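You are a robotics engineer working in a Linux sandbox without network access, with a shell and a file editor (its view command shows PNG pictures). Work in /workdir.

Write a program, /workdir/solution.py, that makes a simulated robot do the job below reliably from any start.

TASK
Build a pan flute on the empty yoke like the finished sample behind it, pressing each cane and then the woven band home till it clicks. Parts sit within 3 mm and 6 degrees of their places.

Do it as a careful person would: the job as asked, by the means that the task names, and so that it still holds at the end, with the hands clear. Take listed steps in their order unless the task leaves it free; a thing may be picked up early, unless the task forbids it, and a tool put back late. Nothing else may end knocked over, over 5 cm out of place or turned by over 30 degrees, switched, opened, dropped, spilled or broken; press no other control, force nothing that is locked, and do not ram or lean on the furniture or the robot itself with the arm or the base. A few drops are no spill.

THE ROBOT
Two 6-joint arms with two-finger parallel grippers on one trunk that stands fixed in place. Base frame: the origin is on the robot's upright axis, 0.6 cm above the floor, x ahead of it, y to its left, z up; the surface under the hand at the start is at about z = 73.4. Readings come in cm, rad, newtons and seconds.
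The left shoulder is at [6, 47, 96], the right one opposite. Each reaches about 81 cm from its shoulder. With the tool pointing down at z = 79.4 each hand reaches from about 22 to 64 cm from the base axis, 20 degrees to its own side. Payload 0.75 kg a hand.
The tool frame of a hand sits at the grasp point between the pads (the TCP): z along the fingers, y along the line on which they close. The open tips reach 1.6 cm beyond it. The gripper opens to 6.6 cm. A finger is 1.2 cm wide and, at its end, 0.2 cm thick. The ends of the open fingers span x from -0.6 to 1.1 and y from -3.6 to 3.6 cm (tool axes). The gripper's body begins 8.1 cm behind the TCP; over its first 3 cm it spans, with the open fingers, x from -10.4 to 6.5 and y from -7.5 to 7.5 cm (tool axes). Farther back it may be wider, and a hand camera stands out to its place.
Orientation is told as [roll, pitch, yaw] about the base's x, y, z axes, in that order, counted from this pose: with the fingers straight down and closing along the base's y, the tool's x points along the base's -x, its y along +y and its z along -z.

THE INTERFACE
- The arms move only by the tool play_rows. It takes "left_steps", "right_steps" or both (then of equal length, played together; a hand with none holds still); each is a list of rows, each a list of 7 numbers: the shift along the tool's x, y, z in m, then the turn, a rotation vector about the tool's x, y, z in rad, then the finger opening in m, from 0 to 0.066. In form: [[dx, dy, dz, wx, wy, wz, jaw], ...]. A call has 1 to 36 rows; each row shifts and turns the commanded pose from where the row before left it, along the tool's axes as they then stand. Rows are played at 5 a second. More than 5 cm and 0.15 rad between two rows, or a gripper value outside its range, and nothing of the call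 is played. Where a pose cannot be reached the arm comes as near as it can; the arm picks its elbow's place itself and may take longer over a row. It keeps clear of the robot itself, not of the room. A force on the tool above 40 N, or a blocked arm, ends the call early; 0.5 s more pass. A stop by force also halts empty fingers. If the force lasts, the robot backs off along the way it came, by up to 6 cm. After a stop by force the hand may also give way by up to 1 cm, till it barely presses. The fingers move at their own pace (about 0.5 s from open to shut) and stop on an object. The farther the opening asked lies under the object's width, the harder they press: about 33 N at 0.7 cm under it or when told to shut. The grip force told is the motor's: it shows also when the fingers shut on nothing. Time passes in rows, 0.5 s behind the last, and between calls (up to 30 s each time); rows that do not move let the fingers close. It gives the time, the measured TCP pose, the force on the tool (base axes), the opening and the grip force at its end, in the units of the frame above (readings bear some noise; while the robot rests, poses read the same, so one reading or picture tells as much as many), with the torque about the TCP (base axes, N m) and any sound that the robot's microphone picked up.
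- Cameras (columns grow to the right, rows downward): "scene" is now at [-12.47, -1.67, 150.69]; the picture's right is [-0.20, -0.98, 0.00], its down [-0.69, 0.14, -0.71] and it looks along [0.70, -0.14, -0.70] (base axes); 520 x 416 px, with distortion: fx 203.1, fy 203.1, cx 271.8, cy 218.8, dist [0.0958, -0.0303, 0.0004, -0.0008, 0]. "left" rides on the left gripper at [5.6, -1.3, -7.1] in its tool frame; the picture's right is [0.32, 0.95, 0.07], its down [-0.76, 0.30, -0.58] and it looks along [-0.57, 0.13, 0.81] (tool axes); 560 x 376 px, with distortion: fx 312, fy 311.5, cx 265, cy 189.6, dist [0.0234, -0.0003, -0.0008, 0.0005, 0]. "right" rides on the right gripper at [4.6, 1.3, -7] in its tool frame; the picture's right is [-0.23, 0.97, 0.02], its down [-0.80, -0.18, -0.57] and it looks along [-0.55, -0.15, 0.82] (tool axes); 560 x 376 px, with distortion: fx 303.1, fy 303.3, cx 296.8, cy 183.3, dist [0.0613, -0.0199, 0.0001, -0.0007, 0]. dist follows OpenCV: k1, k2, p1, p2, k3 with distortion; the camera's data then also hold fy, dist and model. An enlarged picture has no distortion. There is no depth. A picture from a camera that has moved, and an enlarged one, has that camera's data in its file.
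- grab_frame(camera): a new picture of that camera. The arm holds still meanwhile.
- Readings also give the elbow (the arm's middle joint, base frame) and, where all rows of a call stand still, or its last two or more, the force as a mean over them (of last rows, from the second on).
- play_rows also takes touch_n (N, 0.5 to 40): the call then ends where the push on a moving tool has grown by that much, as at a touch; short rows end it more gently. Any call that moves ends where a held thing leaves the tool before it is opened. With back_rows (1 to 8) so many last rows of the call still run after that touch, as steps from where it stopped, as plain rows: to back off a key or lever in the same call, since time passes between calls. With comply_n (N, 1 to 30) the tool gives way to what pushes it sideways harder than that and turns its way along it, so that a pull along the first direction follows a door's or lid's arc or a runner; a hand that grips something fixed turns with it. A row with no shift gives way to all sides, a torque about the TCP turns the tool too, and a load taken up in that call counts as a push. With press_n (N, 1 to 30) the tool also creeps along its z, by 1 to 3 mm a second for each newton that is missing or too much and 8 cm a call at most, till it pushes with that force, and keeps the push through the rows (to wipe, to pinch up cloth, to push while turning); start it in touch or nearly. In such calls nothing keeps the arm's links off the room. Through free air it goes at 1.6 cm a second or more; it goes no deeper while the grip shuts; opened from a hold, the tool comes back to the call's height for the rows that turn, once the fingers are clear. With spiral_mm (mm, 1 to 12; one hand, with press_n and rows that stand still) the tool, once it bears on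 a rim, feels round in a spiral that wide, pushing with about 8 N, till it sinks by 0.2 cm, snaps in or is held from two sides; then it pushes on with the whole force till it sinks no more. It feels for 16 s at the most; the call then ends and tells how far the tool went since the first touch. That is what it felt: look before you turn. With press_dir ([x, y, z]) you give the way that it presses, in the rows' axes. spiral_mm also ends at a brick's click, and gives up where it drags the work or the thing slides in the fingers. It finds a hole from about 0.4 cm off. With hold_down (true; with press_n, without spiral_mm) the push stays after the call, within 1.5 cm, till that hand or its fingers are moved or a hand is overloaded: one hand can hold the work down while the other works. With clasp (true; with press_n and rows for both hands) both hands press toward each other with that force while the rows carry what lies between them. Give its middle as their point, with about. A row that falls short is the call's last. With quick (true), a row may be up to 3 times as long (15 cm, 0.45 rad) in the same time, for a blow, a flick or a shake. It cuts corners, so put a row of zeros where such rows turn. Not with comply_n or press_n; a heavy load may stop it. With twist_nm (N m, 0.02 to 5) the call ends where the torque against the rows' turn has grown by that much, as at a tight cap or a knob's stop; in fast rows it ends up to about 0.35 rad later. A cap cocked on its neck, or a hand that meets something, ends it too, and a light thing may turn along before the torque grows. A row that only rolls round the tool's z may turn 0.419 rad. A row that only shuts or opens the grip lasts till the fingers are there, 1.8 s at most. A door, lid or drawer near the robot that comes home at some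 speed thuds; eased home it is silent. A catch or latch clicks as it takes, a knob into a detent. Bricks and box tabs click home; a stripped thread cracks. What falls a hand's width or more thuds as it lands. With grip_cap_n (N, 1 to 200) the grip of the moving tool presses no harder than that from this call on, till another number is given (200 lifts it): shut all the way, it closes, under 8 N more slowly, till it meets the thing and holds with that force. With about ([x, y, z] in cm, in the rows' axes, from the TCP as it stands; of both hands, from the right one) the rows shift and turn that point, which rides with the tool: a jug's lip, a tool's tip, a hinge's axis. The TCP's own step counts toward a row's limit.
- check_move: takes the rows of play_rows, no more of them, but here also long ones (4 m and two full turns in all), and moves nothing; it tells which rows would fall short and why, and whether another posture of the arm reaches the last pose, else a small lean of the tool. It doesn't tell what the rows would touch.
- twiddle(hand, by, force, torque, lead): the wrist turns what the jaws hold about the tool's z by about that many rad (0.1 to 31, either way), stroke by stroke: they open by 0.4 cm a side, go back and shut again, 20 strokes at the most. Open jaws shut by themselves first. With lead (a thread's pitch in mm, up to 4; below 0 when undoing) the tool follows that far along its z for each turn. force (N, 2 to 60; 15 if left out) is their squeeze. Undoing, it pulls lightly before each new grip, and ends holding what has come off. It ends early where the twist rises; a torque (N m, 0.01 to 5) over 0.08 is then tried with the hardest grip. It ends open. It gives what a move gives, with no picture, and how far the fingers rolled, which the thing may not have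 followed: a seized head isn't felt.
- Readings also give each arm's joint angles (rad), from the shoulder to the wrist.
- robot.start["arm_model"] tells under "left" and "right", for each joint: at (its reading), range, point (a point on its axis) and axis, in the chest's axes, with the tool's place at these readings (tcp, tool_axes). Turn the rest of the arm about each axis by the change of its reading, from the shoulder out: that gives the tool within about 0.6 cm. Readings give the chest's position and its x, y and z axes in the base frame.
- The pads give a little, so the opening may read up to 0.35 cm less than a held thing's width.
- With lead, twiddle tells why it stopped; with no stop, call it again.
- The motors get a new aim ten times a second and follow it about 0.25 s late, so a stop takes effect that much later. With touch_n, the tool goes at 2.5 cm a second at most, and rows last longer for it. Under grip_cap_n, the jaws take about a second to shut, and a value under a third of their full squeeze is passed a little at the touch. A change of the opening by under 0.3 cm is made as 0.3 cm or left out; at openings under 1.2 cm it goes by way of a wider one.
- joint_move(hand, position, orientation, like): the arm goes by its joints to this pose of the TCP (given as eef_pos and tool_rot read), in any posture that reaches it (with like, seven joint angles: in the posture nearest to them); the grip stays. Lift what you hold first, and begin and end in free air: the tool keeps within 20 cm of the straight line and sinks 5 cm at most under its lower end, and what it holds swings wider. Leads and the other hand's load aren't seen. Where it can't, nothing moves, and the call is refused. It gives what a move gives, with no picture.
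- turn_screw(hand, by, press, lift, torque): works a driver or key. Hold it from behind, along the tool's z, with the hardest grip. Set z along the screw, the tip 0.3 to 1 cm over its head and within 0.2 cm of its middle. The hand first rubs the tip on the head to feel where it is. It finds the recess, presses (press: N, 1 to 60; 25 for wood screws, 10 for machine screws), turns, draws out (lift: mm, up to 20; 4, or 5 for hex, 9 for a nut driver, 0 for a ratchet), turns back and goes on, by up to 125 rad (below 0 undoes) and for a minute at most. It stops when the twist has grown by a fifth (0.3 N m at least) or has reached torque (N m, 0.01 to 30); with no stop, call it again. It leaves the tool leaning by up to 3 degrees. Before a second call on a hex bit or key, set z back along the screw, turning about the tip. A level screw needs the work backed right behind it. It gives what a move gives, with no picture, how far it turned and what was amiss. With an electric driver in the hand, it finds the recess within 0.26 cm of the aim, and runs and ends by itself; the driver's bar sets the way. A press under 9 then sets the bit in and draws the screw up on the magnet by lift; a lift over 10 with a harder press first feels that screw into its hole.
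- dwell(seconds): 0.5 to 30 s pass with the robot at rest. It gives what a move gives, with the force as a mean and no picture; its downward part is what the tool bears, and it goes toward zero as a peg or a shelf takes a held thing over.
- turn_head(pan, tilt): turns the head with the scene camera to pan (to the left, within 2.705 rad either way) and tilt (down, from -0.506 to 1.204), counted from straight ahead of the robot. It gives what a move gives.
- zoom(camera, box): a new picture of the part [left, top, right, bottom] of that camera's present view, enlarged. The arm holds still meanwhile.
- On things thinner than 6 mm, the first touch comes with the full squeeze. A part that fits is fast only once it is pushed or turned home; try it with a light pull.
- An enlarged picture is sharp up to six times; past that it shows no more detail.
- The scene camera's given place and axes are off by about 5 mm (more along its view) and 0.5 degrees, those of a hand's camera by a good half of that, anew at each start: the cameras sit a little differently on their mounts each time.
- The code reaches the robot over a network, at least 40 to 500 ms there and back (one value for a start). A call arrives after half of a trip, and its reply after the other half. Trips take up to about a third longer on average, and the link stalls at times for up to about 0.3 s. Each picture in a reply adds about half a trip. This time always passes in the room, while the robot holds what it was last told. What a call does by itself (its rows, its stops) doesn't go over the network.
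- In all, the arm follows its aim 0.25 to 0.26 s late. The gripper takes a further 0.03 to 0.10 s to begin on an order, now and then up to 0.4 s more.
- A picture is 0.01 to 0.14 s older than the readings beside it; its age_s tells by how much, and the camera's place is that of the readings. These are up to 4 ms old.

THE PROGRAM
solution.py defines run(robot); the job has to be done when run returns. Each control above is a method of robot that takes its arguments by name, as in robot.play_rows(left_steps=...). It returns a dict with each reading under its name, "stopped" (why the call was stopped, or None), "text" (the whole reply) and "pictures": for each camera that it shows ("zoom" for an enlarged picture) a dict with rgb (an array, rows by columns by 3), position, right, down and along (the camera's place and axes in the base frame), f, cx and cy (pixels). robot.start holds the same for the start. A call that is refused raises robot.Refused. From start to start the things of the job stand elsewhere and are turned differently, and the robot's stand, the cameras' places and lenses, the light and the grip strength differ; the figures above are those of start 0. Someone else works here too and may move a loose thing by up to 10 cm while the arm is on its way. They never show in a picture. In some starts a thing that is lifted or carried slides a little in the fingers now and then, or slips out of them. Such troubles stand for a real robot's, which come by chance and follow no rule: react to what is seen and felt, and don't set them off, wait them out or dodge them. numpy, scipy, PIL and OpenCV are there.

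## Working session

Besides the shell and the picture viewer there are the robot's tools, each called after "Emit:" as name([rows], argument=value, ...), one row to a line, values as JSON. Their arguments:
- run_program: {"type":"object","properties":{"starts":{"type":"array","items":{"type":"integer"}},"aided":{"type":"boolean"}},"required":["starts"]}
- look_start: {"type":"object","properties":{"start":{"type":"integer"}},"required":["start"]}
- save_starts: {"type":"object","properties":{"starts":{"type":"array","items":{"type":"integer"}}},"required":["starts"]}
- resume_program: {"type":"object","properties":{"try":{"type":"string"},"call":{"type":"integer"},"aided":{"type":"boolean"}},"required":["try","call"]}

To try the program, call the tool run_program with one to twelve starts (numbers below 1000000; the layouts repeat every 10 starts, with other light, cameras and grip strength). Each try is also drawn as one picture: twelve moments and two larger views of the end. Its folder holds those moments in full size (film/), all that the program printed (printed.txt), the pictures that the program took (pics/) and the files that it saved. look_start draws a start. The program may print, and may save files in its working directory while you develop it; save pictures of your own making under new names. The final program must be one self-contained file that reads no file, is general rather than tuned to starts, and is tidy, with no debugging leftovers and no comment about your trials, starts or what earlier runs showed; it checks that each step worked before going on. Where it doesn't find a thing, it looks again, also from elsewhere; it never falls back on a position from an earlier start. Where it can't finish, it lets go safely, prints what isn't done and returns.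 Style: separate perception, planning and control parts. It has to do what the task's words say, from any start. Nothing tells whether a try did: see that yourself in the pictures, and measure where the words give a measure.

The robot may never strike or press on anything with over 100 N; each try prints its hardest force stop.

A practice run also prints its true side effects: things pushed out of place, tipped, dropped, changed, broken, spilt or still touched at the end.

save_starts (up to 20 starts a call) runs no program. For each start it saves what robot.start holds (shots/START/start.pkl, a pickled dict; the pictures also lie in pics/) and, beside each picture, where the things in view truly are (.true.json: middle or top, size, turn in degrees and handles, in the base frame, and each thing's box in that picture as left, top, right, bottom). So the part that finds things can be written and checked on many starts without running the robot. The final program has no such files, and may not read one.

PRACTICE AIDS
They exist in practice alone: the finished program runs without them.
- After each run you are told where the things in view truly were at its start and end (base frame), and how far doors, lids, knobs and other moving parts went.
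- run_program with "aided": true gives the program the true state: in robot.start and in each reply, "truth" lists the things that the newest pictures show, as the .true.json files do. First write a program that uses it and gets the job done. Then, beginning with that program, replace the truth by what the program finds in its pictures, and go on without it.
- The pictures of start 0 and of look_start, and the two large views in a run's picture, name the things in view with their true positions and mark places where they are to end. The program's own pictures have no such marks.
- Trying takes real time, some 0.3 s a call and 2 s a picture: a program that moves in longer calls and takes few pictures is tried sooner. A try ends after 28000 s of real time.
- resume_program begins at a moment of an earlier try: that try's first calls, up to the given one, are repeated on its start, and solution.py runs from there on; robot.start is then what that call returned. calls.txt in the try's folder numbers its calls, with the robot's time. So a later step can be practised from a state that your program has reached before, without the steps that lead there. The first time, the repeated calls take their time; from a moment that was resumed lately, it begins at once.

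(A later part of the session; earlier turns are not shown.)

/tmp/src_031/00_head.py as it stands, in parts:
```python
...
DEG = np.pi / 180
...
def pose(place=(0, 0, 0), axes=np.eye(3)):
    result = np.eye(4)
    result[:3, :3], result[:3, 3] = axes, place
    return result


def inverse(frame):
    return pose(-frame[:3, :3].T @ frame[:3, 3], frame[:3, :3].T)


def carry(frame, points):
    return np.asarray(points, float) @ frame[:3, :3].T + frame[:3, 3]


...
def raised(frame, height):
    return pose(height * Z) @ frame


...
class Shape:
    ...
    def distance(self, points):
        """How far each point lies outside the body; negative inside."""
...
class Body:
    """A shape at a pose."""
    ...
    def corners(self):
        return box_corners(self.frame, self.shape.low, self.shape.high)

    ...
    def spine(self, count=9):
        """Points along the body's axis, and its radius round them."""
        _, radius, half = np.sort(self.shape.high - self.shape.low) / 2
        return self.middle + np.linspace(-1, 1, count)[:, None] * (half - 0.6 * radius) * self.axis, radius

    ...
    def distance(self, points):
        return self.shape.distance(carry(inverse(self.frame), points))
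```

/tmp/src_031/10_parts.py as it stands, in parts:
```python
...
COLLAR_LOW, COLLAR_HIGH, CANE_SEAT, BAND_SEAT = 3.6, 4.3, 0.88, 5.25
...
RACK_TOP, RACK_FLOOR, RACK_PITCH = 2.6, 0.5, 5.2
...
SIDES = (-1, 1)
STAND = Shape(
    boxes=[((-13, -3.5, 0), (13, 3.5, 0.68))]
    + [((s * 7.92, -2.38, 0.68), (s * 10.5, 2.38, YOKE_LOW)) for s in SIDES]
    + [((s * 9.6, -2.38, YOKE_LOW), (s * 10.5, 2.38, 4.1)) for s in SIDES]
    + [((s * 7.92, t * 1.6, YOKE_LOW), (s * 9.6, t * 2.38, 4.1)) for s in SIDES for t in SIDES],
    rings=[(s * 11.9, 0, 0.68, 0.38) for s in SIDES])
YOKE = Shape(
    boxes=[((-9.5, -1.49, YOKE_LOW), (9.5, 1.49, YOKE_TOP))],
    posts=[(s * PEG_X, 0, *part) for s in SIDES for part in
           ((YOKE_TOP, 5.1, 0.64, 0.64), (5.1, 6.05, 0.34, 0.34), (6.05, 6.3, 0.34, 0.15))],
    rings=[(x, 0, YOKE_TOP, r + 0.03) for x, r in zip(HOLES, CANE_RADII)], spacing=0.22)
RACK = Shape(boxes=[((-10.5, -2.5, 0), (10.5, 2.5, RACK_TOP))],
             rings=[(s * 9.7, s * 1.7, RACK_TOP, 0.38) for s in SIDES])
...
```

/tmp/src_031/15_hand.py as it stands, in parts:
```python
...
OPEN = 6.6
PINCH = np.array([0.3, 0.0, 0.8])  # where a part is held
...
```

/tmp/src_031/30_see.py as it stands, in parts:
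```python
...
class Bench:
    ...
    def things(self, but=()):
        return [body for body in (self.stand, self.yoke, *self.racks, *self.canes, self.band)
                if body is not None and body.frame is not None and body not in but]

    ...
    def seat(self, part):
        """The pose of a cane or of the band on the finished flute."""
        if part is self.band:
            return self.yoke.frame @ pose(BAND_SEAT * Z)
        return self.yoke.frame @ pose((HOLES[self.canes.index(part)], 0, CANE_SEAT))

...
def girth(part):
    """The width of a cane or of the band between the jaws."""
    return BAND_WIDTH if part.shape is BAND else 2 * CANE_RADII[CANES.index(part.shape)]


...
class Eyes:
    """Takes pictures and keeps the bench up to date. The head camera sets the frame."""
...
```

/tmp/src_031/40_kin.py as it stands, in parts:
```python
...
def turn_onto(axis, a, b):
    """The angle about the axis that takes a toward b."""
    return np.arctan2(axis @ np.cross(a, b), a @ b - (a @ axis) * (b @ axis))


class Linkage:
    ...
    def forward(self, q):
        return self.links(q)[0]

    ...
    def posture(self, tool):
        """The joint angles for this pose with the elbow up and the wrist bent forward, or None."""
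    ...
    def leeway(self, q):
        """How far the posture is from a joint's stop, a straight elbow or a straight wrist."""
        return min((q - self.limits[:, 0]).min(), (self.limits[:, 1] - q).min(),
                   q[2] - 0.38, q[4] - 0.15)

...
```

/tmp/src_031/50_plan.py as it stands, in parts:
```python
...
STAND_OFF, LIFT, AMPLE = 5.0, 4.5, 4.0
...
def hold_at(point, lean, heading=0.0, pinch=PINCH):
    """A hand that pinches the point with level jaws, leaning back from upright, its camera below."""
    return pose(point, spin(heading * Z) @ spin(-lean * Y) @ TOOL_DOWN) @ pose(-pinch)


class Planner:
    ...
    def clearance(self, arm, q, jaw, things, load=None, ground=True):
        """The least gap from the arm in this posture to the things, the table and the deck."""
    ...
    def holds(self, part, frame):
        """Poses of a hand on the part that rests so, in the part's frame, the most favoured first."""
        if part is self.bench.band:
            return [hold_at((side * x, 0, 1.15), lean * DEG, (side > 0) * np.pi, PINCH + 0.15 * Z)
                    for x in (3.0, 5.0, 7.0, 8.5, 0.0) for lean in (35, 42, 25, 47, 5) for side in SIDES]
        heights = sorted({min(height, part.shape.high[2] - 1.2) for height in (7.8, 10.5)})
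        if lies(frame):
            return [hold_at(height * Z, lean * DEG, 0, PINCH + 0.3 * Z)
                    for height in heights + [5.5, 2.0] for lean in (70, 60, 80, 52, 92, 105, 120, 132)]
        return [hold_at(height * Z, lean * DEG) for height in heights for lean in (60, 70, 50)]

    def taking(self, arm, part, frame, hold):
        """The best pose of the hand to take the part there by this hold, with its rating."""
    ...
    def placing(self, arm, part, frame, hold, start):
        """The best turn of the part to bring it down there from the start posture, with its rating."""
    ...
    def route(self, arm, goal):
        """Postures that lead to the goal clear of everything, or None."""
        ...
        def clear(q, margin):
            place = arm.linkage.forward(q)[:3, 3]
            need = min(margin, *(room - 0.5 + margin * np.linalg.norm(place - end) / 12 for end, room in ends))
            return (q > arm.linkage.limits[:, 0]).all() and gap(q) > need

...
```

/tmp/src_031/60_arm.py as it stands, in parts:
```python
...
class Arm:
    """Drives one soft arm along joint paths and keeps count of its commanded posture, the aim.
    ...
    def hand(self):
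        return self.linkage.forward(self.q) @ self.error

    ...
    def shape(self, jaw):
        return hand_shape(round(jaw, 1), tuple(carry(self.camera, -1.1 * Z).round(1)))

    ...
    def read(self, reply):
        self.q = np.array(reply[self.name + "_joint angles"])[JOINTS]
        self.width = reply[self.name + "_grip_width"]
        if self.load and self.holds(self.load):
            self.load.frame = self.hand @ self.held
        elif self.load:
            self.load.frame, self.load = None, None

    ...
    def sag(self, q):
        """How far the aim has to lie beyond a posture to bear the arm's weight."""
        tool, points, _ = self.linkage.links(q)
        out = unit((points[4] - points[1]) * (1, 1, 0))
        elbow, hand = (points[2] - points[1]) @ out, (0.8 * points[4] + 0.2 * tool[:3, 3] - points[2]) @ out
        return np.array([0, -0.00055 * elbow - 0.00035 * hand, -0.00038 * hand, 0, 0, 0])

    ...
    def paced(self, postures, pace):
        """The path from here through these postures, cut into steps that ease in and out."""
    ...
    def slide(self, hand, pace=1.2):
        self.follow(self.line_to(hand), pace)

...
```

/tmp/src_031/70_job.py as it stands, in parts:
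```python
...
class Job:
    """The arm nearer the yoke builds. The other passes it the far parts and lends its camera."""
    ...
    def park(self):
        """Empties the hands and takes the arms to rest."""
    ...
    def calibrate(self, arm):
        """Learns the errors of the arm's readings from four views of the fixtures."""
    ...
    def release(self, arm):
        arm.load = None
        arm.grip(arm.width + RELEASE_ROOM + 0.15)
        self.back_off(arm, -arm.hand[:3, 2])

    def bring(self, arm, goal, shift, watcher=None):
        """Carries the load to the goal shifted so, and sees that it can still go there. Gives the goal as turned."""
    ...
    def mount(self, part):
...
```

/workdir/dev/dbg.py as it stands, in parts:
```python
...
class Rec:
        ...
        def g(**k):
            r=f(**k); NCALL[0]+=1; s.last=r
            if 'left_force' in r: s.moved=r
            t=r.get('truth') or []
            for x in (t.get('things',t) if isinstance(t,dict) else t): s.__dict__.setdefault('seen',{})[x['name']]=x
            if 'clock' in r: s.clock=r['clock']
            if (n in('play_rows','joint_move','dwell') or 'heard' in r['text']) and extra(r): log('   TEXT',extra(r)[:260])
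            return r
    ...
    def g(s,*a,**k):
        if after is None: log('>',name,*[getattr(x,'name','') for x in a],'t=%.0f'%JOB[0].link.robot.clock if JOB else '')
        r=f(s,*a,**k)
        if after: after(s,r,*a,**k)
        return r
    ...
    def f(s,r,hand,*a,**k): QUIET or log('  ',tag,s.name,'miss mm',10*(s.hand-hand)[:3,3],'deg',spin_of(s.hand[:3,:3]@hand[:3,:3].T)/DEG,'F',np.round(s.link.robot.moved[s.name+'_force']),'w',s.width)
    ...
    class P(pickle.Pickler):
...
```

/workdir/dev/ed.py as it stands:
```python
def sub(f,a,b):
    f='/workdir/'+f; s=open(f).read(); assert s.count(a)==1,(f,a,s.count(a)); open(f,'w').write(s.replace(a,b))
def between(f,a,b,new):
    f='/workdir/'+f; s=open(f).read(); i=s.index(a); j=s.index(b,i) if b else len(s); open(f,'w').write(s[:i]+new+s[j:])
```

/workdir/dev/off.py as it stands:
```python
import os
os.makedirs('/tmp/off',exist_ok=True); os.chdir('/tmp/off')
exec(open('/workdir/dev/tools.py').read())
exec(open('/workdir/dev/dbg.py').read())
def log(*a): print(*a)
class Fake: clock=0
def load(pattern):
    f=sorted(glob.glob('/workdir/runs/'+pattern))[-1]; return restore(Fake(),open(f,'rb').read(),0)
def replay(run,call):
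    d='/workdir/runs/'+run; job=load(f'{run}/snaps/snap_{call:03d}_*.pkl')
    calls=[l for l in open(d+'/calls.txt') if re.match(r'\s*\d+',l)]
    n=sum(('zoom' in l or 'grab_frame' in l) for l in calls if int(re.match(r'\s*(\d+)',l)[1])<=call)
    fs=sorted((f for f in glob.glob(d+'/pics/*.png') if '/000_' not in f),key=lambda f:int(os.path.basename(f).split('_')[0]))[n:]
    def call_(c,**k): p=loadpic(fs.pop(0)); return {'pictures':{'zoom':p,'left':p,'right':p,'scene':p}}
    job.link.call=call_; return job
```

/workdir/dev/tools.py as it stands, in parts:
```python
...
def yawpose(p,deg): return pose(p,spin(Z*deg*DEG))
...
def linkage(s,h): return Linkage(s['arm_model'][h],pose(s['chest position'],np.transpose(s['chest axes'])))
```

View /workdir/runs/031_start142/film.png

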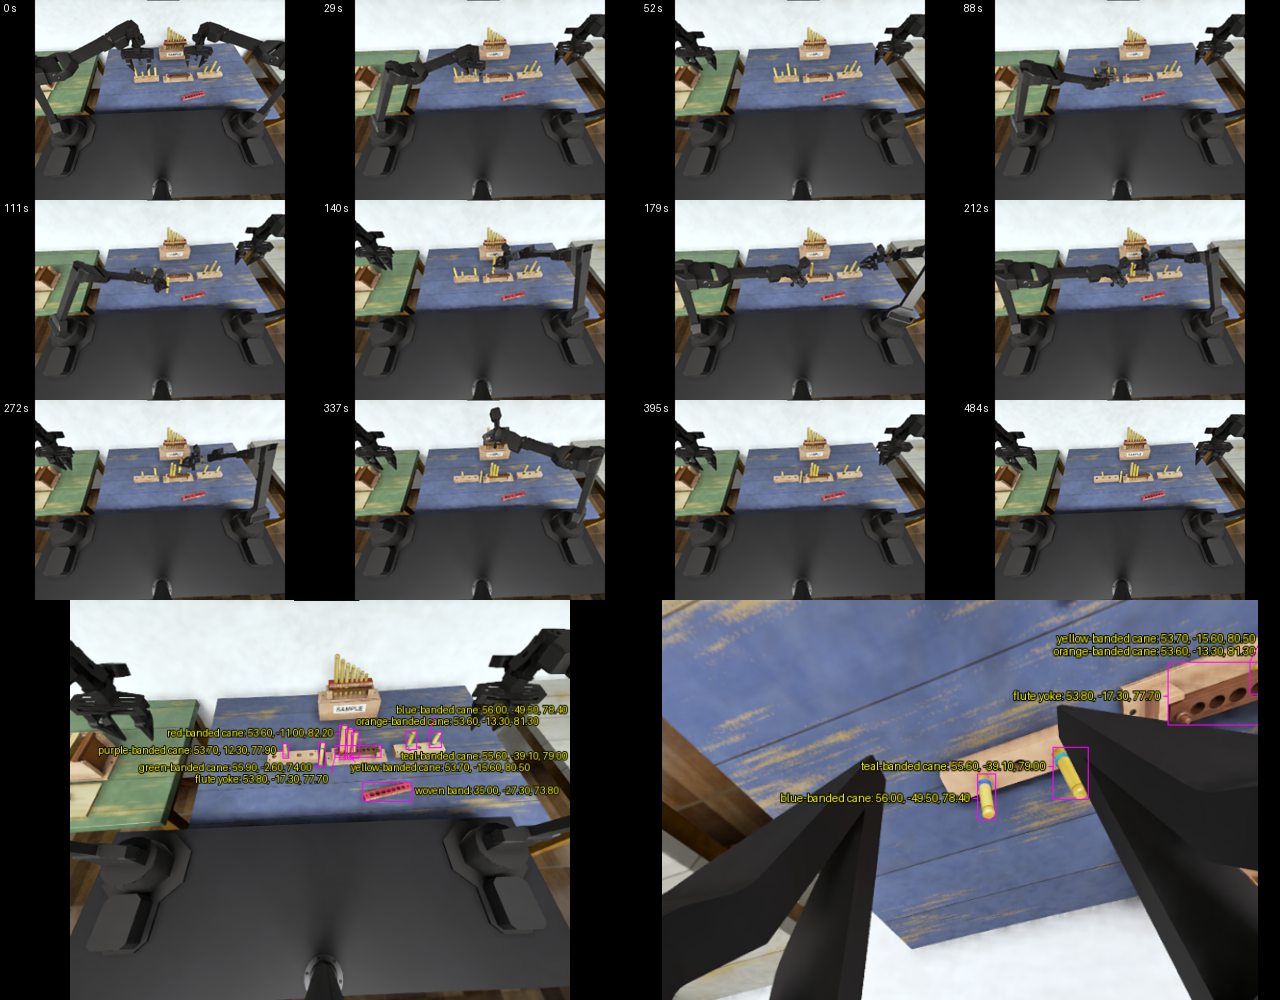

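```bash
cd /workdir && sed -n 205,218p runs/031_start142/dbg.txt | cut -c1-150; ls dev; ls shots | wc -l; ls shots/0 shots/0/pics; cat > /tmp/t6.py <<'EOF'
exec(open('/workdir/dev/off.py').read())
job=load('031_start142/snaps/snap_174_a.pkl'); arm=job.builder; b=job.bench; c=arm.load
above=(COLLAR_LOW+3.2)*Z-1.2*arm.side*b.yoke.axis
goal=job.planner.placing(arm,c,b.seat(c),inverse(arm.held),arm.q)[1]
q=arm.posture(pose(above)@goal@inverse(arm.held)); r=job.planner.route(arm,q)
print('pinch',carry(inverse(arm.held),PINCH))
for i,p in enumerate(arm.paced(r,3.5)[:26]):
    h=arm.linkage.forward(p); f=h@arm.held
    if i%2: print(i+1,h[:3,3].round(1),'axis',f[:3,2],'gap %.1f'%job.planner.clearance(arm,p,arm.width,b.things([c]),c))
j=load('031_start142/snaps/snap_176_a.pkl'); print(j.builder.hand[:3,3])
EOF
python3 /tmp/t6.py
```

```text
[159]    TEXT heard: snap
[159]    urge -21 right miss mm [-0.06 -0.97 -4.41] deg [-0.58  0.14 -0.2 ] F [-4. -1. 20.] w 1.54
[159]    PRESS calls 5 moved [-0.06 -0.97 -7.36]
[160] > release right t=302
[161]    grip right 2.39 -> 2.34 0.1
[162]    slide right miss mm [ 0.39  0.26 -2.18] deg [-0.16 -0.08 -0.21] F [ 7.  2. -6.] w 2.34
[162] > secure yellow cane  t=305
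[162] > post_helper t=305
[164]    INSPECT yellow cane True [ 0.24  0.22 -0.02] tilt [-0.12 -0.04] f 68 clicks 3 []
[164] SNAP green
[164] > mount green cane t=305
[164] > fetch green cane t=305
[164]    transfer right green cane 0.68 at [0.  0.  7.8] lean 60 az 22 q [ 0.93  0.94  1.23 -1.6   0.46  1.81]
[164] > pick right green cane  t=305
band_err.py
base.py
bundle.pkl
bundle.py
dbg.py
drop_conf.py
ed.py
exp_common.py
fingers.py
lg.sh
lint.py
m.png
m_left.png
m_right.png
m_scene.png
mont.py
off.py
po.sh
pulls.py
rec.py
stats.py
t_all.py
t_drop.py
t_tilt.py
t_x.py
tools.py
x_body.py
x_conf.py
60
shots/0:
pics
start.pkl

shots/0/pics:
000_left.json
000_left.png
000_left.true.json
000_right.json
000_right.png
000_right.true.json
000_scene.json
000_scene.png
000_scene.true.json
pinch [ 0.17 -0.    7.78]
2 [53.6  1.8 89.7] axis [-0.02 -0.03  1.  ] gap 3.3
4 [53.8  2.  96.6] axis [-0.08 -0.11  0.99] gap 4.0
6 [ 53.5   1.6 103.5] axis [-0.14 -0.19  0.97] gap 4.0
8 [ 52.9   0.7 110.3] axis [-0.19 -0.27  0.94] gap 4.0
10 [ 52.   -0.8 116.6] axis [-0.25 -0.33  0.91] gap 4.0
12 [ 54.5  -4.  113. ] axis [-0.21 -0.17  0.96] gap 4.0
14 [ 56.4  -7.2 109.3] axis [-0.13 -0.01  0.99] gap 4.0
16 [ 57.6 -10.4 105.5] axis [-0.02  0.13  0.99] gap 4.0
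18 [ 58.1 -13.3 101.9] axis [0.1  0.26 0.96] gap 4.0
20 [ 58.  -15.8  98.5] axis [0.2  0.36 0.91] gap 4.0
22 [ 57.4 -18.   95.5] axis [0.29 0.44 0.85] gap 4.0
24 [ 56.5 -19.6  92.9] axis [0.35 0.5  0.8 ] gap 4.0
26 [ 55.4 -20.9  90.9] axis [0.37 0.53 0.76] gap 4.0
[ 57.29  -9.25 107.12]
```

Emit:
save_starts(starts=[1000,1001,1002,1003,1004,1005,1006,1007,1008,1009,1010,1011,1012,1013,1014,1015,1016,1017,1018,1019])

```text
shots/1000: start.pkl, pics/000_scene.true.json, pics/000_right.true.json, pics/000_left.true.json
shots/1001: start.pkl, pics/000_scene.true.json, pics/000_right.true.json, pics/000_left.true.json
shots/1002: start.pkl, pics/000_scene.true.json, pics/000_right.true.json, pics/000_left.true.json
shots/1003: start.pkl, pics/000_scene.true.json, pics/000_right.true.json, pics/000_left.true.json
shots/1004: start.pkl, pics/000_scene.true.json, pics/000_right.true.json, pics/000_left.true.json
shots/1005: start.pkl, pics/000_scene.true.json, pics/000_right.true.json, pics/000_left.true.json
shots/1006: start.pkl, pics/000_scene.true.json, pics/000_right.true.json, pics/000_left.true.json
shots/1007: start.pkl, pics/000_scene.true.json, pics/000_right.true.json, pics/000_left.true.json
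shots/1008: start.pkl, pics/000_scene.true.json, pics/000_right.true.json, pics/000_left.true.json
shots/1009: start.pkl, pics/000_scene.true.json, pics/000_right.true.json, pics/000_left.true.json
shots/1010: start.pkl, pics/000_scene.true.json, pics/000_right.true.json, pics/000_left.true.json
shots/1011: start.pkl, pics/000_scene.true.json, pics/000_right.true.json, pics/000_left.true.json
shots/1012: start.pkl, pics/000_scene.true.json, pics/000_right.true.json, pics/000_left.true.json
shots/1013: start.pkl, pics/000_scene.true.json, pics/000_right.true.json, pics/000_left.true.json
shots/1014: start.pkl, pics/000_scene.true.json, pics/000_right.true.json, pics/000_left.true.json
shots/1015: start.pkl, pics/000_scene.true.json, pics/000_right.true.json, pics/000_left.true.json
shots/1016: start.pkl, pics/000_scene.true.json, pics/000_right.true.json, pics/000_left.true.json
shots/1017: start.pkl, pics/000_scene.true.json, pics/000_right.true.json, pics/000_left.true.json
shots/1018: start.pkl, pics/000_scene.true.json, pics/000_right.true.json, pics/000_left.true.json
shots/1019: start.pkl, pics/000_scene.true.json, pics/000_right.true.json, pics/000_left.true.json
```

```bash
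cd /workdir && diff -rq src /tmp/src_031; ls shots | wc -l; python3 -c "
import json;d=json.load(open('shots/1001/pics/000_scene.true.json'));print(str(d)[:900])"; cat > dev/stands.py <<'EOF'
import json,glob,collections,re
out=collections.defaultdict(collections.Counter)
for d in glob.glob('/workdir/shots/*'):
    s=int(d.split('/')[-1]); T={}
    for f in glob.glob(d+'/pics/*.true.json'):
        t=json.load(open(f)); t=t.get('things',t) if isinstance(t,dict) else t
        for x in t: T[x['name']]=x
    y=T.get('flute yoke')
    out[s%10][(round(y['centre'][0]),round(y['centre'][1])) if y else None]+=1
for k in sorted(out): print(k,dict(out[k].most_common()))
EOF
python3 dev/stands.py
```

```text
80
{'time_s': 0.0, 'things': [{'name': 'red-banded cane', 'centre': [54.2, -40.6, 81.9], 'size': [2.3, 2.3, 16.5], 'yaw': -89.0, 'tilt': 0, 'foot_top_z': [73.7, 90.2], 'box': [332, 161, 347, 192]}, {'name': 'orange-banded cane', 'centre': [53.0, 10.8, 81.0], 'size': [2.2, 2.2, 14.7], 'yaw': -89.0, 'tilt': 0, 'foot_top_z': [73.7, 88.4], 'box': [200, 178, 210, 204]}, {'name': 'yellow-banded cane', 'centre': [52.7, 21.2, 80.2], 'size': [2.1, 2.1, 13.1], 'yaw': -89.0, 'tilt': 0, 'foot_top_z': [73.7, 86.8], 'box': [171, 184, 183, 207]}, {'name': 'green-banded cane', 'centre': [54.1, -35.4, 79.8], 'size': [2.0, 2.0, 12.3], 'yaw': -89.0, 'tilt': 0, 'foot_top_z': [73.7, 86.0], 'box': [320, 172, 330, 193]}, {'name': 'teal-banded cane', 'centre': [53.1, 5.6, 79.2], 'size': [1.9, 1.9, 11.0], 'yaw': -89.0, 'tilt': 0, 'foot_top_z': [73.7, 84.7], 'box': [217, 184, 223, 203]}, {'name': 'blue-banded cane',
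0 {(51, -15): 8}
1 {(53, -14): 8}
2 {(54, -17): 8}
3 {(53, 2): 4, None: 4}
4 {None: 4, (55, -5): 2, (60, -10): 2}
5 {(56, -4): 3, (61, 11): 2, None: 2, (56, 6): 1}
6 {(57, -8): 7, (52, 1): 1}
7 {None: 4, (54, -16): 4}
8 {(54, -13): 6, (54, -3): 2}
9 {(58, -1): 5, None: 3}
```

Emit:
save_starts(starts=[1020,1021,1022,1023,1024,1025,1026,1027,1028,1029,1030,1031,1032,1033,1034,1035,1036,1037,1038,1039])

```text
shots/1020: start.pkl, pics/000_scene.true.json, pics/000_right.true.json, pics/000_left.true.json
shots/1021: start.pkl, pics/000_scene.true.json, pics/000_right.true.json, pics/000_left.true.json
shots/1022: start.pkl, pics/000_scene.true.json, pics/000_right.true.json, pics/000_left.true.json
shots/1023: start.pkl, pics/000_scene.true.json, pics/000_right.true.json, pics/000_left.true.json
shots/1024: start.pkl, pics/000_scene.true.json, pics/000_right.true.json, pics/000_left.true.json
shots/1025: start.pkl, pics/000_scene.true.json, pics/000_right.true.json, pics/000_left.true.json
shots/1026: start.pkl, pics/000_scene.true.json, pics/000_right.true.json, pics/000_left.true.json
shots/1027: start.pkl, pics/000_scene.true.json, pics/000_right.true.json, pics/000_left.true.json
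shots/1028: start.pkl, pics/000_scene.true.json, pics/000_right.true.json, pics/000_left.true.json
shots/1029: start.pkl, pics/000_scene.true.json, pics/000_right.true.json, pics/000_left.true.json
shots/1030: start.pkl, pics/000_scene.true.json, pics/000_right.true.json, pics/000_left.true.json
shots/1031: start.pkl, pics/000_scene.true.json, pics/000_right.true.json, pics/000_left.true.json
shots/1032: start.pkl, pics/000_scene.true.json, pics/000_right.true.json, pics/000_left.true.json
shots/1033: start.pkl, pics/000_scene.true.json, pics/000_right.true.json, pics/000_left.true.json
shots/1034: start.pkl, pics/000_scene.true.json, pics/000_right.true.json, pics/000_left.true.json
shots/1035: start.pkl, pics/000_scene.true.json, pics/000_right.true.json, pics/000_left.true.json
shots/1036: start.pkl, pics/000_scene.true.json, pics/000_right.true.json, pics/000_left.true.json
shots/1037: start.pkl, pics/000_scene.true.json, pics/000_right.true.json, pics/000_left.true.json
shots/1038: start.pkl, pics/000_scene.true.json, pics/000_right.true.json, pics/000_left.true.json
shots/1039: start.pkl, pics/000_scene.true.json, pics/000_right.true.json, pics/000_left.true.json
```

Emit:
save_starts(starts=[1040,1041,1042,1043,1044,1045,1046,1047,1048,1049,1050,1051,1052,1053,1054,1055,1056,1057,1058,1059])

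```text
shots/1040: start.pkl, pics/000_scene.true.json, pics/000_right.true.json, pics/000_left.true.json
shots/1041: start.pkl, pics/000_scene.true.json, pics/000_right.true.json, pics/000_left.true.json
shots/1042: start.pkl, pics/000_scene.true.json, pics/000_right.true.json, pics/000_left.true.json
shots/1043: start.pkl, pics/000_scene.true.json, pics/000_right.true.json, pics/000_left.true.json
shots/1044: start.pkl, pics/000_scene.true.json, pics/000_right.true.json, pics/000_left.true.json
shots/1045: start.pkl, pics/000_scene.true.json, pics/000_right.true.json, pics/000_left.true.json
shots/1046: start.pkl, pics/000_scene.true.json, pics/000_right.true.json, pics/000_left.true.json
shots/1047: start.pkl, pics/000_scene.true.json, pics/000_right.true.json, pics/000_left.true.json
shots/1048: start.pkl, pics/000_scene.true.json, pics/000_right.true.json, pics/000_left.true.json
shots/1049: start.pkl, pics/000_scene.true.json, pics/000_right.true.json, pics/000_left.true.json
shots/1050: start.pkl, pics/000_scene.true.json, pics/000_right.true.json, pics/000_left.true.json
shots/1051: start.pkl, pics/000_scene.true.json, pics/000_right.true.json, pics/000_left.true.json
shots/1052: start.pkl, pics/000_scene.true.json, pics/000_right.true.json, pics/000_left.true.json
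shots/1053: start.pkl, pics/000_scene.true.json, pics/000_right.true.json, pics/000_left.true.json
shots/1054: start.pkl, pics/000_scene.true.json, pics/000_right.true.json, pics/000_left.true.json
shots/1055: start.pkl, pics/000_scene.true.json, pics/000_right.true.json, pics/000_left.true.json
shots/1056: start.pkl, pics/000_scene.true.json, pics/000_right.true.json, pics/000_left.true.json
shots/1057: start.pkl, pics/000_scene.true.json, pics/000_right.true.json, pics/000_left.true.json
shots/1058: start.pkl, pics/000_scene.true.json, pics/000_right.true.json, pics/000_left.true.json
shots/1059: start.pkl, pics/000_scene.true.json, pics/000_right.true.json, pics/000_left.true.json
```

Emit:
save_starts(starts=[1060,1061,1062,1063,1064,1065,1066,1067,1068,1069,1070,1071,1072,1073,1074,1075,1076,1077,1078,1079])

```text
shots/1060: start.pkl, pics/000_scene.true.json, pics/000_right.true.json, pics/000_left.true.json
shots/1061: start.pkl, pics/000_scene.true.json, pics/000_right.true.json, pics/000_left.true.json
shots/1062: start.pkl, pics/000_scene.true.json, pics/000_right.true.json, pics/000_left.true.json
shots/1063: start.pkl, pics/000_scene.true.json, pics/000_right.true.json, pics/000_left.true.json
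shots/1064: start.pkl, pics/000_scene.true.json, pics/000_right.true.json, pics/000_left.true.json
shots/1065: start.pkl, pics/000_scene.true.json, pics/000_right.true.json, pics/000_left.true.json
shots/1066: start.pkl, pics/000_scene.true.json, pics/000_right.true.json, pics/000_left.true.json
shots/1067: start.pkl, pics/000_scene.true.json, pics/000_right.true.json, pics/000_left.true.json
shots/1068: start.pkl, pics/000_scene.true.json, pics/000_right.true.json, pics/000_left.true.json
shots/1069: start.pkl, pics/000_scene.true.json, pics/000_right.true.json, pics/000_left.true.json
shots/1070: start.pkl, pics/000_scene.true.json, pics/000_right.true.json, pics/000_left.true.json
shots/1071: start.pkl, pics/000_scene.true.json, pics/000_right.true.json, pics/000_left.true.json
shots/1072: start.pkl, pics/000_scene.true.json, pics/000_right.true.json, pics/000_left.true.json
shots/1073: start.pkl, pics/000_scene.true.json, pics/000_right.true.json, pics/000_left.true.json
shots/1074: start.pkl, pics/000_scene.true.json, pics/000_right.true.json, pics/000_left.true.json
shots/1075: start.pkl, pics/000_scene.true.json, pics/000_right.true.json, pics/000_left.true.json
shots/1076: start.pkl, pics/000_scene.true.json, pics/000_right.true.json, pics/000_left.true.json
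shots/1077: start.pkl, pics/000_scene.true.json, pics/000_right.true.json, pics/000_left.true.json
shots/1078: start.pkl, pics/000_scene.true.json, pics/000_right.true.json, pics/000_left.true.json
shots/1079: start.pkl, pics/000_scene.true.json, pics/000_right.true.json, pics/000_left.true.json
```

Emit:
save_starts(starts=[1080,1081,1082,1083,1084,1085,1086,1087,1088,1089,1090,1091,1092,1093,1094,1095,1096,1097,1098,1099])

```text
shots/1080: start.pkl, pics/000_scene.true.json, pics/000_right.true.json, pics/000_left.true.json
shots/1081: start.pkl, pics/000_scene.true.json, pics/000_right.true.json, pics/000_left.true.json
shots/1082: start.pkl, pics/000_scene.true.json, pics/000_right.true.json, pics/000_left.true.json
shots/1083: start.pkl, pics/000_scene.true.json, pics/000_right.true.json, pics/000_left.true.json
shots/1084: start.pkl, pics/000_scene.true.json, pics/000_right.true.json, pics/000_left.true.json
shots/1085: start.pkl, pics/000_scene.true.json, pics/000_right.true.json, pics/000_left.true.json
shots/1086: start.pkl, pics/000_scene.true.json, pics/000_right.true.json, pics/000_left.true.json
shots/1087: start.pkl, pics/000_scene.true.json, pics/000_right.true.json, pics/000_left.true.json
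shots/1088: start.pkl, pics/000_scene.true.json, pics/000_right.true.json, pics/000_left.true.json
shots/1089: start.pkl, pics/000_scene.true.json, pics/000_right.true.json, pics/000_left.true.json
shots/1090: start.pkl, pics/000_scene.true.json, pics/000_right.true.json, pics/000_left.true.json
shots/1091: start.pkl, pics/000_scene.true.json, pics/000_right.true.json, pics/000_left.true.json
shots/1092: start.pkl, pics/000_scene.true.json, pics/000_right.true.json, pics/000_left.true.json
shots/1093: start.pkl, pics/000_scene.true.json, pics/000_right.true.json, pics/000_left.true.json
shots/1094: start.pkl, pics/000_scene.true.json, pics/000_right.true.json, pics/000_left.true.json
shots/1095: start.pkl, pics/000_scene.true.json, pics/000_right.true.json, pics/000_left.true.json
shots/1096: start.pkl, pics/000_scene.true.json, pics/000_right.true.json, pics/000_left.true.json
shots/1097: start.pkl, pics/000_scene.true.json, pics/000_right.true.json, pics/000_left.true.json
shots/1098: start.pkl, pics/000_scene.true.json, pics/000_right.true.json, pics/000_left.true.json
shots/1099: start.pkl, pics/000_scene.true.json, pics/000_right.true.json, pics/000_left.true.json
```

```bash
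cd /workdir && cat > dev/stands.py <<'EOF'
import json,glob,collections,numpy as np
S={}
for d in glob.glob('/workdir/shots/*'):
    s=int(d.split('/')[-1]); T={}
    for f in glob.glob(d+'/pics/*.true.json'):
        for x in json.load(open(f))['things']: T[x['name']]=x
    S[s]=T
REL={s%10:np.subtract(T['flute yoke']['centre'],T['woven band']['centre']) for s,T in S.items() if 'flute yoke' in T and 'woven band' in T}
def yoke(s):
    T=S[s]
    return np.array(T['flute yoke']['centre']) if 'flute yoke' in T else T['woven band']['centre']+REL[s%10] if 'woven band' in T and s%10 in REL else None
if __name__=='__main__':
    out=collections.defaultdict(lambda:collections.defaultdict(list))
    for s in sorted(S):
        y=yoke(s); out[s%10][None if y is None else (round(y[0]+.01),round(y[1]+.01))].append(s)
    for k in sorted(out): print(k,{p:(len(v),v[0]) for p,v in out[k].items()})
EOF
python3 dev/stands.py
```

```text
0 {(51, -15): (16, 0)}
1 {(53, -14): (16, 1)}
2 {(54, -17): (16, 2)}
3 {(53, 2): (11, 3), (58, -3): (5, 23)}
4 {(55, -5): (9, 4), (60, -10): (7, 14)}
5 {(56, 6): (2, 5), (56, -4): (9, 15), (61, 11): (5, 25)}
6 {(57, -8): (13, 6), (52, 1): (3, 26)}
7 {(54, -16): (16, 7)}
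8 {(54, -3): (4, 8), (55, -13): (12, 18)}
9 {(58, -1): (16, 9)}
```

```bash
cd /workdir; cat > /tmp/t7.py <<'EOF'
exec(open('/workdir/dev/off.py').read())
job=load('031_start141/snaps/snap_373_band.pkl'); b=job.bench; P=job.planner; band=b.band; seat=b.seat(band)
print('yoke',b.yoke.frame[:3,3],'racks',[r.frame[:3,3] for r in b.racks])
for arm in job.arms:
    L=arm.linkage; up,fo=L.points[2]-L.shoulder,L.points[4]-L.points[2]
    print(arm.name,'sh',L.shoulder,'len',np.linalg.norm(up),np.linalg.norm(fo),'straight',turn_onto(L.axes[2],fo,up),'tool',np.linalg.norm(L.tool[:3,3]-L.points[4]),'flaws',L.flaws[6:9],'cam',arm.camera[:3,3]); print(L.limits.T)
arm=job.builder; L=arm.linkage
for x in (3,7,8.5):
  for lean in (25,35,47,55,65):
    hold=hold_at((x,0,1.15),lean*DEG,np.pi,PINCH+.15*Z); hand=seat@hold; o=[]
    for h in [raised(hand,r) for r in (0,6,14)]+[hand@pose(-3*Z)]:
        w=np.linalg.norm(carry(inverse(L.foot)@h@inverse(L.tool),L.points[4])-L.shoulder); q=arm.posture(h)
        o.append('%.1f'%w+('' if q is None else '(e%.2f b%.2f c%.1f)'%(q[2],q[4],P.clearance(arm,q,3.7,b.things([band])))))
    print(x,lean,*o,'take %.2f'%P.taking(arm,band,band.frame,hold)[0])
EOF
python3 /tmp/t7.py
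```

```text
yoke [61.61 -8.98 73.5 ] racks [array([ 63.22, -35.96,  73.53]), array([61.92, 18.04, 73.52])]
left sh [ 6. 47. 96.] len 30.582303706555535 30.004174709018926 straight 0.19590484424115975 tool 19.967178006446918 flaws [-1.14 -0.31 -0.15] cam [ 5.06 -1.23 -7.03]
[[-3.05 -1.82  0.03 -3.05 -1.83 -3.05]
 [ 3.05  1.22  3.11  3.05  2.2   3.05]]
right sh [  6. -47.  96.] len 30.58031719913971 30.00933354753463 straight 0.19595118925137814 tool 19.974455950639776 flaws [-1.07 -0.35  0.02] cam [ 5.13  1.42 -7.45]
[[-3.05 -1.82  0.03 -3.05 -1.83 -3.05]
 [ 3.05  1.22  3.11  3.05  2.2   3.05]]
3 25 63.0 63.6 65.2 62.7 take 0.67
3 35 61.8 62.2 63.6 61.3 take 0.61
3 47 60.6 60.8 61.9 60.0 take 0.58
3 55 60.2 60.1(e0.45 b1.30 c1.0) 60.9 59.4(e0.58 b1.26 c1.0) take 0.40
3 65 60.0 59.6(e0.56 b1.27 c1.0) 60.0(e0.48 b1.35 c4.0) 59.2 take 0.00
7 25 61.5 62.1 63.8 61.3 take 0.66
7 35 60.4 60.8 62.3 60.0(e0.46 b1.37 c1.5) take 0.60
7 47 59.5(e0.57 b1.26 c1.1) 59.7(e0.55 b1.33 c2.2) 60.8 59.0(e0.65 b1.28 c1.8) take 0.51
7 55 59.2(e0.63 b1.25 c1.1) 59.1(e0.64 b1.30 c2.2) 59.9(e0.49 b1.42 c4.0) 58.6(e0.71 b1.28 c2.0) take 0.00
7 65 59.1 58.7(e0.70 b1.31 c2.2) 59.1(e0.64 b1.37 c4.0) 58.5(e0.72 b1.31 c1.9) take 0.00
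8.5 25 61.0 61.6 63.3 60.8 take 0.66
8.5 35 60.0(e0.47 b1.33 c1.2) 60.4 61.9 59.6(e0.55 b1.35 c2.5) take 0.60
8.5 47 59.2(e0.63 b1.26 c1.2) 59.3(e0.61 b1.33 c2.8) 60.4 58.7(e0.70 b1.28 c2.7) take 0.29
8.5 55 58.9(e0.67 b1.26 c1.2) 58.8(e0.68 b1.31 c2.7) 59.6(e0.55 b1.42 c4.0) 58.3(e0.74 b1.29 c2.7) take 0.00
8.5 65 58.8 58.4(e0.73 b1.32 c2.7) 58.8(e0.68 b1.39 c4.0) 58.3(e0.75 b1.33 c2.3) take 0.00
```

```bash
cd /workdir && for d in runs/03[01]_* runs/02[34]_*; do echo -n "$(basename $d | sed 's/_start/:/') "; grep -B200 "> thread" $d/dbg.txt | grep "transfer .* band 0" | tail -1 | sed 's/.*band//' | tr -d '\n' | cut -c1-90 | tr -d '\n'; grep -A14 "> thread" $d/dbg.txt | grep WATCH | head -1 | sed 's/.*tilt/ tilt/; s/ f .*//'; done 2>/dev/null | awk 'NR%2==1' | cut -c1-170
cat >> /tmp/t7.py <<'EOF'
print('---')
for x in (3,7,8.5):
  for lean in (47,55,60):
    hand=band.frame@hold_at((x,0,1.15),lean*DEG,np.pi,PINCH+.15*Z); o=[]
    for h in [raised(hand, 0.45), hand @ pose(-STAND_OFF * Z), raised(hand, 5)]:
        q=arm.posture(h); o.append('None' if q is None else '%s c%.2f'%(q[2:],P.clearance(arm,q,5,b.things([band]))))
    print(x,lean,*o,'cam h %.1f'%(carry(hand,arm.shape(5).points[-0:])[:,2].min()-b.table), (hand@arm.camera)[2,3]-b.table)
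EOF
python3 /tmp/t7.py | sed -n '/---/,$p'
```

```text
030:120  0.61 at [3.09 0.   1.27] lean 35 az -93 q [ 0.83  0.73  1.7  -0.38  1.24  2.67] tilt [-0.47 -0.68] yaw 0.7 pinch [ 3.  -0.1  1.4]
030:122  0.71 at [ 3.09 -0.    1.27] lean 35 az 103 q [ 0.17  0.51  2.21  0.98  0.73 -2.54] tilt [-0.21  0.58] yaw 0.3 pinch [3.2 0.  1.3]
030:124  0.49 at [3.1  0.   1.26] lean 43 az 129 q [ 0.32  1.    1.18  0.66  1.37 -2.19] tilt [ 0.   -0.98] yaw 0.2 pinch [3.  0.1 1.2]
030:126  0.61 at [7.09 0.   1.27] lean 35 az 78 q [ 0.03  0.6   1.92  0.9   0.72 -2.14] tilt [-0.01 -0.06] yaw -0.2 pinch [6.9 0.  1.2]
030:128  0.60 at [8.59 0.   1.27] lean 35 az 70 q [ 0.47  0.51  2.21  1.68  0.41 -2.36] tilt [ 0.77 -1.75] yaw -0.2 pinch [8.6 0.1 1.3]
030:133  0.66 at [-8.56 -0.    1.29] lean 25 az -90 q [ 0.75  0.67  1.67  0.52  0.6  -1.33] tilt [-0.84 -0.46] yaw 0.8 pinch [-8.2  0.1  1.4]
031:124  0.62 at [7.06 0.   1.29] lean 25 az 127 q [ 0.47  0.84  1.39  0.45  1.08 -2.  ] tilt [ 0.36 -0.84] yaw -0.1 pinch [6.9 0.1 1.2]
031:140  0.64 at [3.09 0.   1.27] lean 35 az -93 q [ 0.84  0.69  1.71 -0.37  1.28  2.66] tilt [-0.05 -1.24] yaw 1.6 pinch [3.1 0.2 1.4]
031:144  0.54 at [ 3.1  -0.    1.26] lean 42 az 127 q [ 0.32  0.97  1.19  0.66  1.38 -2.19] tilt [ 0.12 -0.71] yaw 0.9 pinch [2.9 0.1 1.4]
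031:146  0.61 at [3.09 0.   1.27] lean 35 az 79 q [ 0.12  0.63  1.87  0.93  0.68 -2.07] tilt [-3.36 -0.66] yaw 1.6 pinch [3.1 0.  1.4]
031:148  0.67 at [3.09 0.   1.27] lean 35 az 70 q [ 0.31  0.49  2.19  1.44  0.47 -2.26] tilt [-0.49 -1.09] yaw -0.7 pinch [3.  0.  1.1]
023:100  0.68 at [3.09 0.   1.27] lean 35 az -93 q [ 0.84  0.72  1.71 -0.38  1.25  2.67] tilt [-0.32 -0.19] yaw 0.3 pinch [3.2 0.  1.6]
023:102  0.69 at [3.09 0.   1.27] lean 35 az 92 q [ 0.64  0.67  1.8   1.04  0.55 -1.92] tilt [ 0.57 -0.98] yaw 0.9 pinch [ 3.2 -0.1  1.3]
023:104  0.57 at [ 3.1  -0.    1.26] lean 42 az 128 q [ 0.32  0.96  1.2   0.66  1.38 -2.19] tilt [ 0.32 -0.65] yaw 0.3 pinch [3.  0.1 1.3]
023:106  0.49 at [8.56 0.   1.29] lean 24 az 78 q [ 0.07  0.59  1.9   0.63  0.63 -1.88] tilt [-10.7   -0.85] yaw 0.1 pinch [ 8.4 -0.1  1.4]
023:108  0.72 at [ 3.09 -0.    1.27] lean 35 az 70 q [ 0.31  0.48  2.19  1.42  0.48 -2.24] tilt [ 0.87 -0.83] yaw 1.2 pinch [3.1 0.  1.4]
023:115  0.65 at [5.09 0.   1.27] lean 35 az 90 q [ 0.69  0.75  1.61  0.92  0.58 -1.67] tilt [-4.29  4.79] yaw -1.0 pinch [ 5.  -0.4  1.5]
024:101  0.65 at [3.06 0.   1.29] lean 25 az 110 q [ 0.26  0.63  1.82  0.62  0.85 -2.1 ] tilt [0.25 0.76] yaw 0.6 pinch [3.2 0.  1.2]
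024:103  0.61 at [ 8.59 -0.    1.27] lean 35 az 90 q [-0.05  0.66  1.85  0.84  0.82 -2.28] tilt [ 1.03 -0.5 ] yaw 1.0 pinch [8.6 0.  1.2]
024:107  0.65 at [3.06 0.   1.29] lean 25 az 92 q [ 0.23  0.57  1.87  0.68  0.71 -1.91] tilt [-0.09 -0.36] yaw -0.1 pinch [2.9 0.1 1.2]
024:115  0.65 at [ 5.09 -0.    1.27] lean 35 az 90 q [ 0.68  0.74  1.61  0.92  0.59 -1.66] tilt [-1.84 -0.3 ] yaw 0.5 pinch [5.2 0.  1.3]
---
3 47 [ 1.16  0.86  1.29 -2.13] c0.48 [ 1.13  0.82  1.38 -2.11] c3.09 [ 1.19  0.85  1.34 -2.07] c4.00 cam h 0.1 3.268777429938609
3 55 [ 1.11  0.97  1.38 -2.19] c0.49 [ 1.07  0.93  1.48 -2.17] c1.87 [ 1.15  0.96  1.42 -2.14] c4.00 cam h 0.2 1.9341877474912934
3 60 [ 1.08  1.03  1.44 -2.22] c-0.28 [ 1.02  0.99  1.53 -2.19] c0.98 [ 1.13  1.03  1.47 -2.17] c3.84 cam h -0.3 1.0900755626865504
7 47 [ 1.1   0.83  1.36 -2.15] c0.47 [ 1.05  0.79  1.46 -2.13] c2.35 [ 1.13  0.82  1.41 -2.1 ] c4.00 cam h 0.1 3.2610622554548456
7 55 [ 1.04  0.93  1.45 -2.19] c-0.26 [ 0.97  0.89  1.55 -2.17] c1.45 [ 1.09  0.92  1.49 -2.15] c3.97 cam h 0.1 1.9264725730075156
7 60 [ 1.    0.99  1.52 -2.21] c-0.53 [ 0.91  0.95  1.62 -2.18] c0.90 [ 1.05  0.99  1.55 -2.17] c3.45 cam h -0.3 1.0823603882027868
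8.5 47 [ 1.08  0.81  1.39 -2.15] c0.24 [ 1.01  0.78  1.49 -2.13] c2.18 [ 1.1   0.8   1.43 -2.1 ] c4.00 cam h 0.1 3.258169065023438
8.5 55 [ 1.01  0.92  1.48 -2.19] c-0.32 [ 0.92  0.88  1.59 -2.16] c1.25 [ 1.05  0.91  1.52 -2.15] c3.74 cam h 0.1 1.9235793825761078
8.5 60 [ 0.96  0.98  1.55 -2.21] c-0.84 [ 0.85  0.94  1.65 -2.17] c0.65 [ 1.02  0.98  1.58 -2.17] c3.40 cam h -0.3 1.079467197771379
```

```bash
cd /workdir && nproc && python3 - <<'EOF'
exec(open('/workdir/dev/ed.py').read())
sub('src/50_plan.py','for lean in (35, 42, 25, 47, 5) for side','for lean in (35, 42, 25, 47, 55, 5) for side')
EOF
cat > dev/dry.py <<'EOF'
# offline dry run of the planning on synthetic layouts:  python3 dev/dry.py SEED [SEED..]
import os
os.environ['OMP_NUM_THREADS']=os.environ['OPENBLAS_NUM_THREADS']='1'
exec(open('/workdir/dev/tools.py').read())
class R:
    Refused=KeyError
    def __init__(s,n): s.start=pickle.load(open(f'/workdir/shots/{n}/start.pkl','rb'))
def _sync(s):
    s.aim=s.q+s.sag(s.q)
    if s.load: s.load.frame=s.hand@s.held
def _steps(s,ps): s.q=np.array(ps[-1]); _sync(s); LEE.append(s.linkage.leeway(s.q))
def _grip(s,j): s.jaw=s.width=min(j,OPEN); s.width=max(s.width,girth(CUR[0])-.17) if j==0 and CUR else s.width
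def _press(s,c,*a): s.link.clicks=c
_fol=Arm.follow
def _follow(s,*a):
    _fol(s,*a)
    if not s.load: s.width=s.jaw
LEE=[];CUR=[];PICKS=[]
Arm.steps=_steps; Arm.grip=_grip; Arm.press=_press; Arm.follow=_follow
Arm.relax=Arm.reset_aim=Arm.steady=lambda s:None
Eyes.sight=Eyes.watch=Eyes.find_again=lambda *a,**k:None
Eyes.find_hand=lambda *a,**k:(None,True)
def _insp(s,p,w): p.frame=s.bench.seat(p); return True
Eyes.inspect=_insp
_pick=Job.pick
def pick(s,arm,part,hand): CUR[:]=[part]; PICKS.append((arm.name[0],part.name[:2],carry(inverse(part.frame)@hand,PINCH),np.arccos(-hand[2,2])/DEG)); _pick(s,arm,part,hand); CUR.clear()
def put(s,arm,spot):
    p=arm.load; g=s.bring(arm,spot,2.5*Z); arm.slide(g@inverse(arm.held)); s.release(arm)
Job.pick=pick; Job.put=put
def make(seed,xs=(50,65),ys=(-18,18)):
    r=np.random.default_rng(seed); job=Job(R(1000+seed%100)); b=job.bench
    b.table=73.8+r.uniform(-1,1); b.head=job.eyes.whole['scene'].eye
    f=yawpose((r.uniform(*xs),r.uniform(*ys),b.table),-90+r.uniform(-5,5))
    b.stand,b.yoke=Body(STAND,f),Body(YOKE,f); b.racks=[Body(RACK,f@pose((s*27,1,0))) for s in SIDES]
    holes=[carry(b.racks[0].frame,(x*RACK_PITCH,0,RACK_FLOOR)) for x in(-1.5,-.5,.5,1.5)]+[carry(b.racks[1].frame,(x*RACK_PITCH,0,RACK_FLOOR)) for x in(-1,0,1)]
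    for c,k in zip(b.canes,r.permutation(7)): c.frame=pose(holes[k])
    while True:
        b.band.frame=f@yawpose((r.uniform(5,30)*r.choice([1,1,1,-1]),-r.uniform(7,23),0),r.uniform(-45,45)+180*(r.random()<.3))
        if min(t.distance(b.band.spine()[0]).min() for t in b.things([b.band]))>3.5 and b.band.corners[:,0].min()>25: break
    for a in job.arms: a.q=a.rest; _sync(a)
    job.builder,job.helper=sorted(job.arms,key=lambda arm:np.linalg.norm(arm.linkage.shoulder-b.yoke.middle))
    return job
def dry(seed):
    job=make(seed); b=job.bench; f=b.yoke.frame; t=time.time(); PICKS.clear(); LEE.clear(); res='ok'
    try:
        for a in job.arms: job.calibrate(a)
        for p in b.canes[::-job.builder.side]+[b.band]: job.mount(p)
        job.park()
    except Trouble as e: res='FAIL '+str(e)
    print(seed,'yoke %.1f %.1f yaw %.0f'%(*f[:2,3],np.arctan2(f[1,0],f[0,0])/DEG+90),res,'|',len(PICKS),'picks; last',PICKS and (*PICKS[-1][:2],round(float(PICKS[-1][2][0])),round(PICKS[-1][3])),'lee %.2f'%min(LEE),'%.0fs'%(time.time()-t),flush=True)
if __name__=='__main__' and 'dry' in sys.argv[0]:
    for s in sys.argv[1:]: dry(int(s))
EOF
time (seq 0 7 | xargs -P $(nproc) -n 1 python3 dev/dry.py 2>&1 | tail -20)
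```

```text
2
0 yoke 54.0 -16.5 yaw -5 ok | 11 picks; last ('r', 'ba', 3, 25) lee 0.23 8s
2 yoke 54.5 11.3 yaw -4 ok | 11 picks; last ('l', 'ba', -5, 42) lee 0.14 7s
1 yoke 64.3 -12.8 yaw 4 FAIL no way was found to take the band | 11 picks; last ('r', 'pu', 0, 50) lee 0.09 22s
3 yoke 53.6 10.8 yaw 1 ok | 12 picks; last ('l', 'ba', -3, 55) lee 0.30 7s
4 yoke 57.7 17.1 yaw -4 ok | 10 picks; last ('l', 'ba', -3, 55) lee 0.17 5s
6 yoke 55.1 -4.7 yaw -1 ok | 12 picks; last ('r', 'ba', 3, 42) lee 0.25 5s
5 yoke 62.1 0.6 yaw -2 FAIL no way was found to take the band | 10 picks; last ('l', 're', 0, 70) lee 0.04 33s
7 yoke 63.5 9.9 yaw -3 FAIL no way was found to take the band | 10 picks; last ('l', 're', 0, 70) lee 0.08 33s
real	1m6.418s
user	2m1.338s
sys	0m0.412s
```

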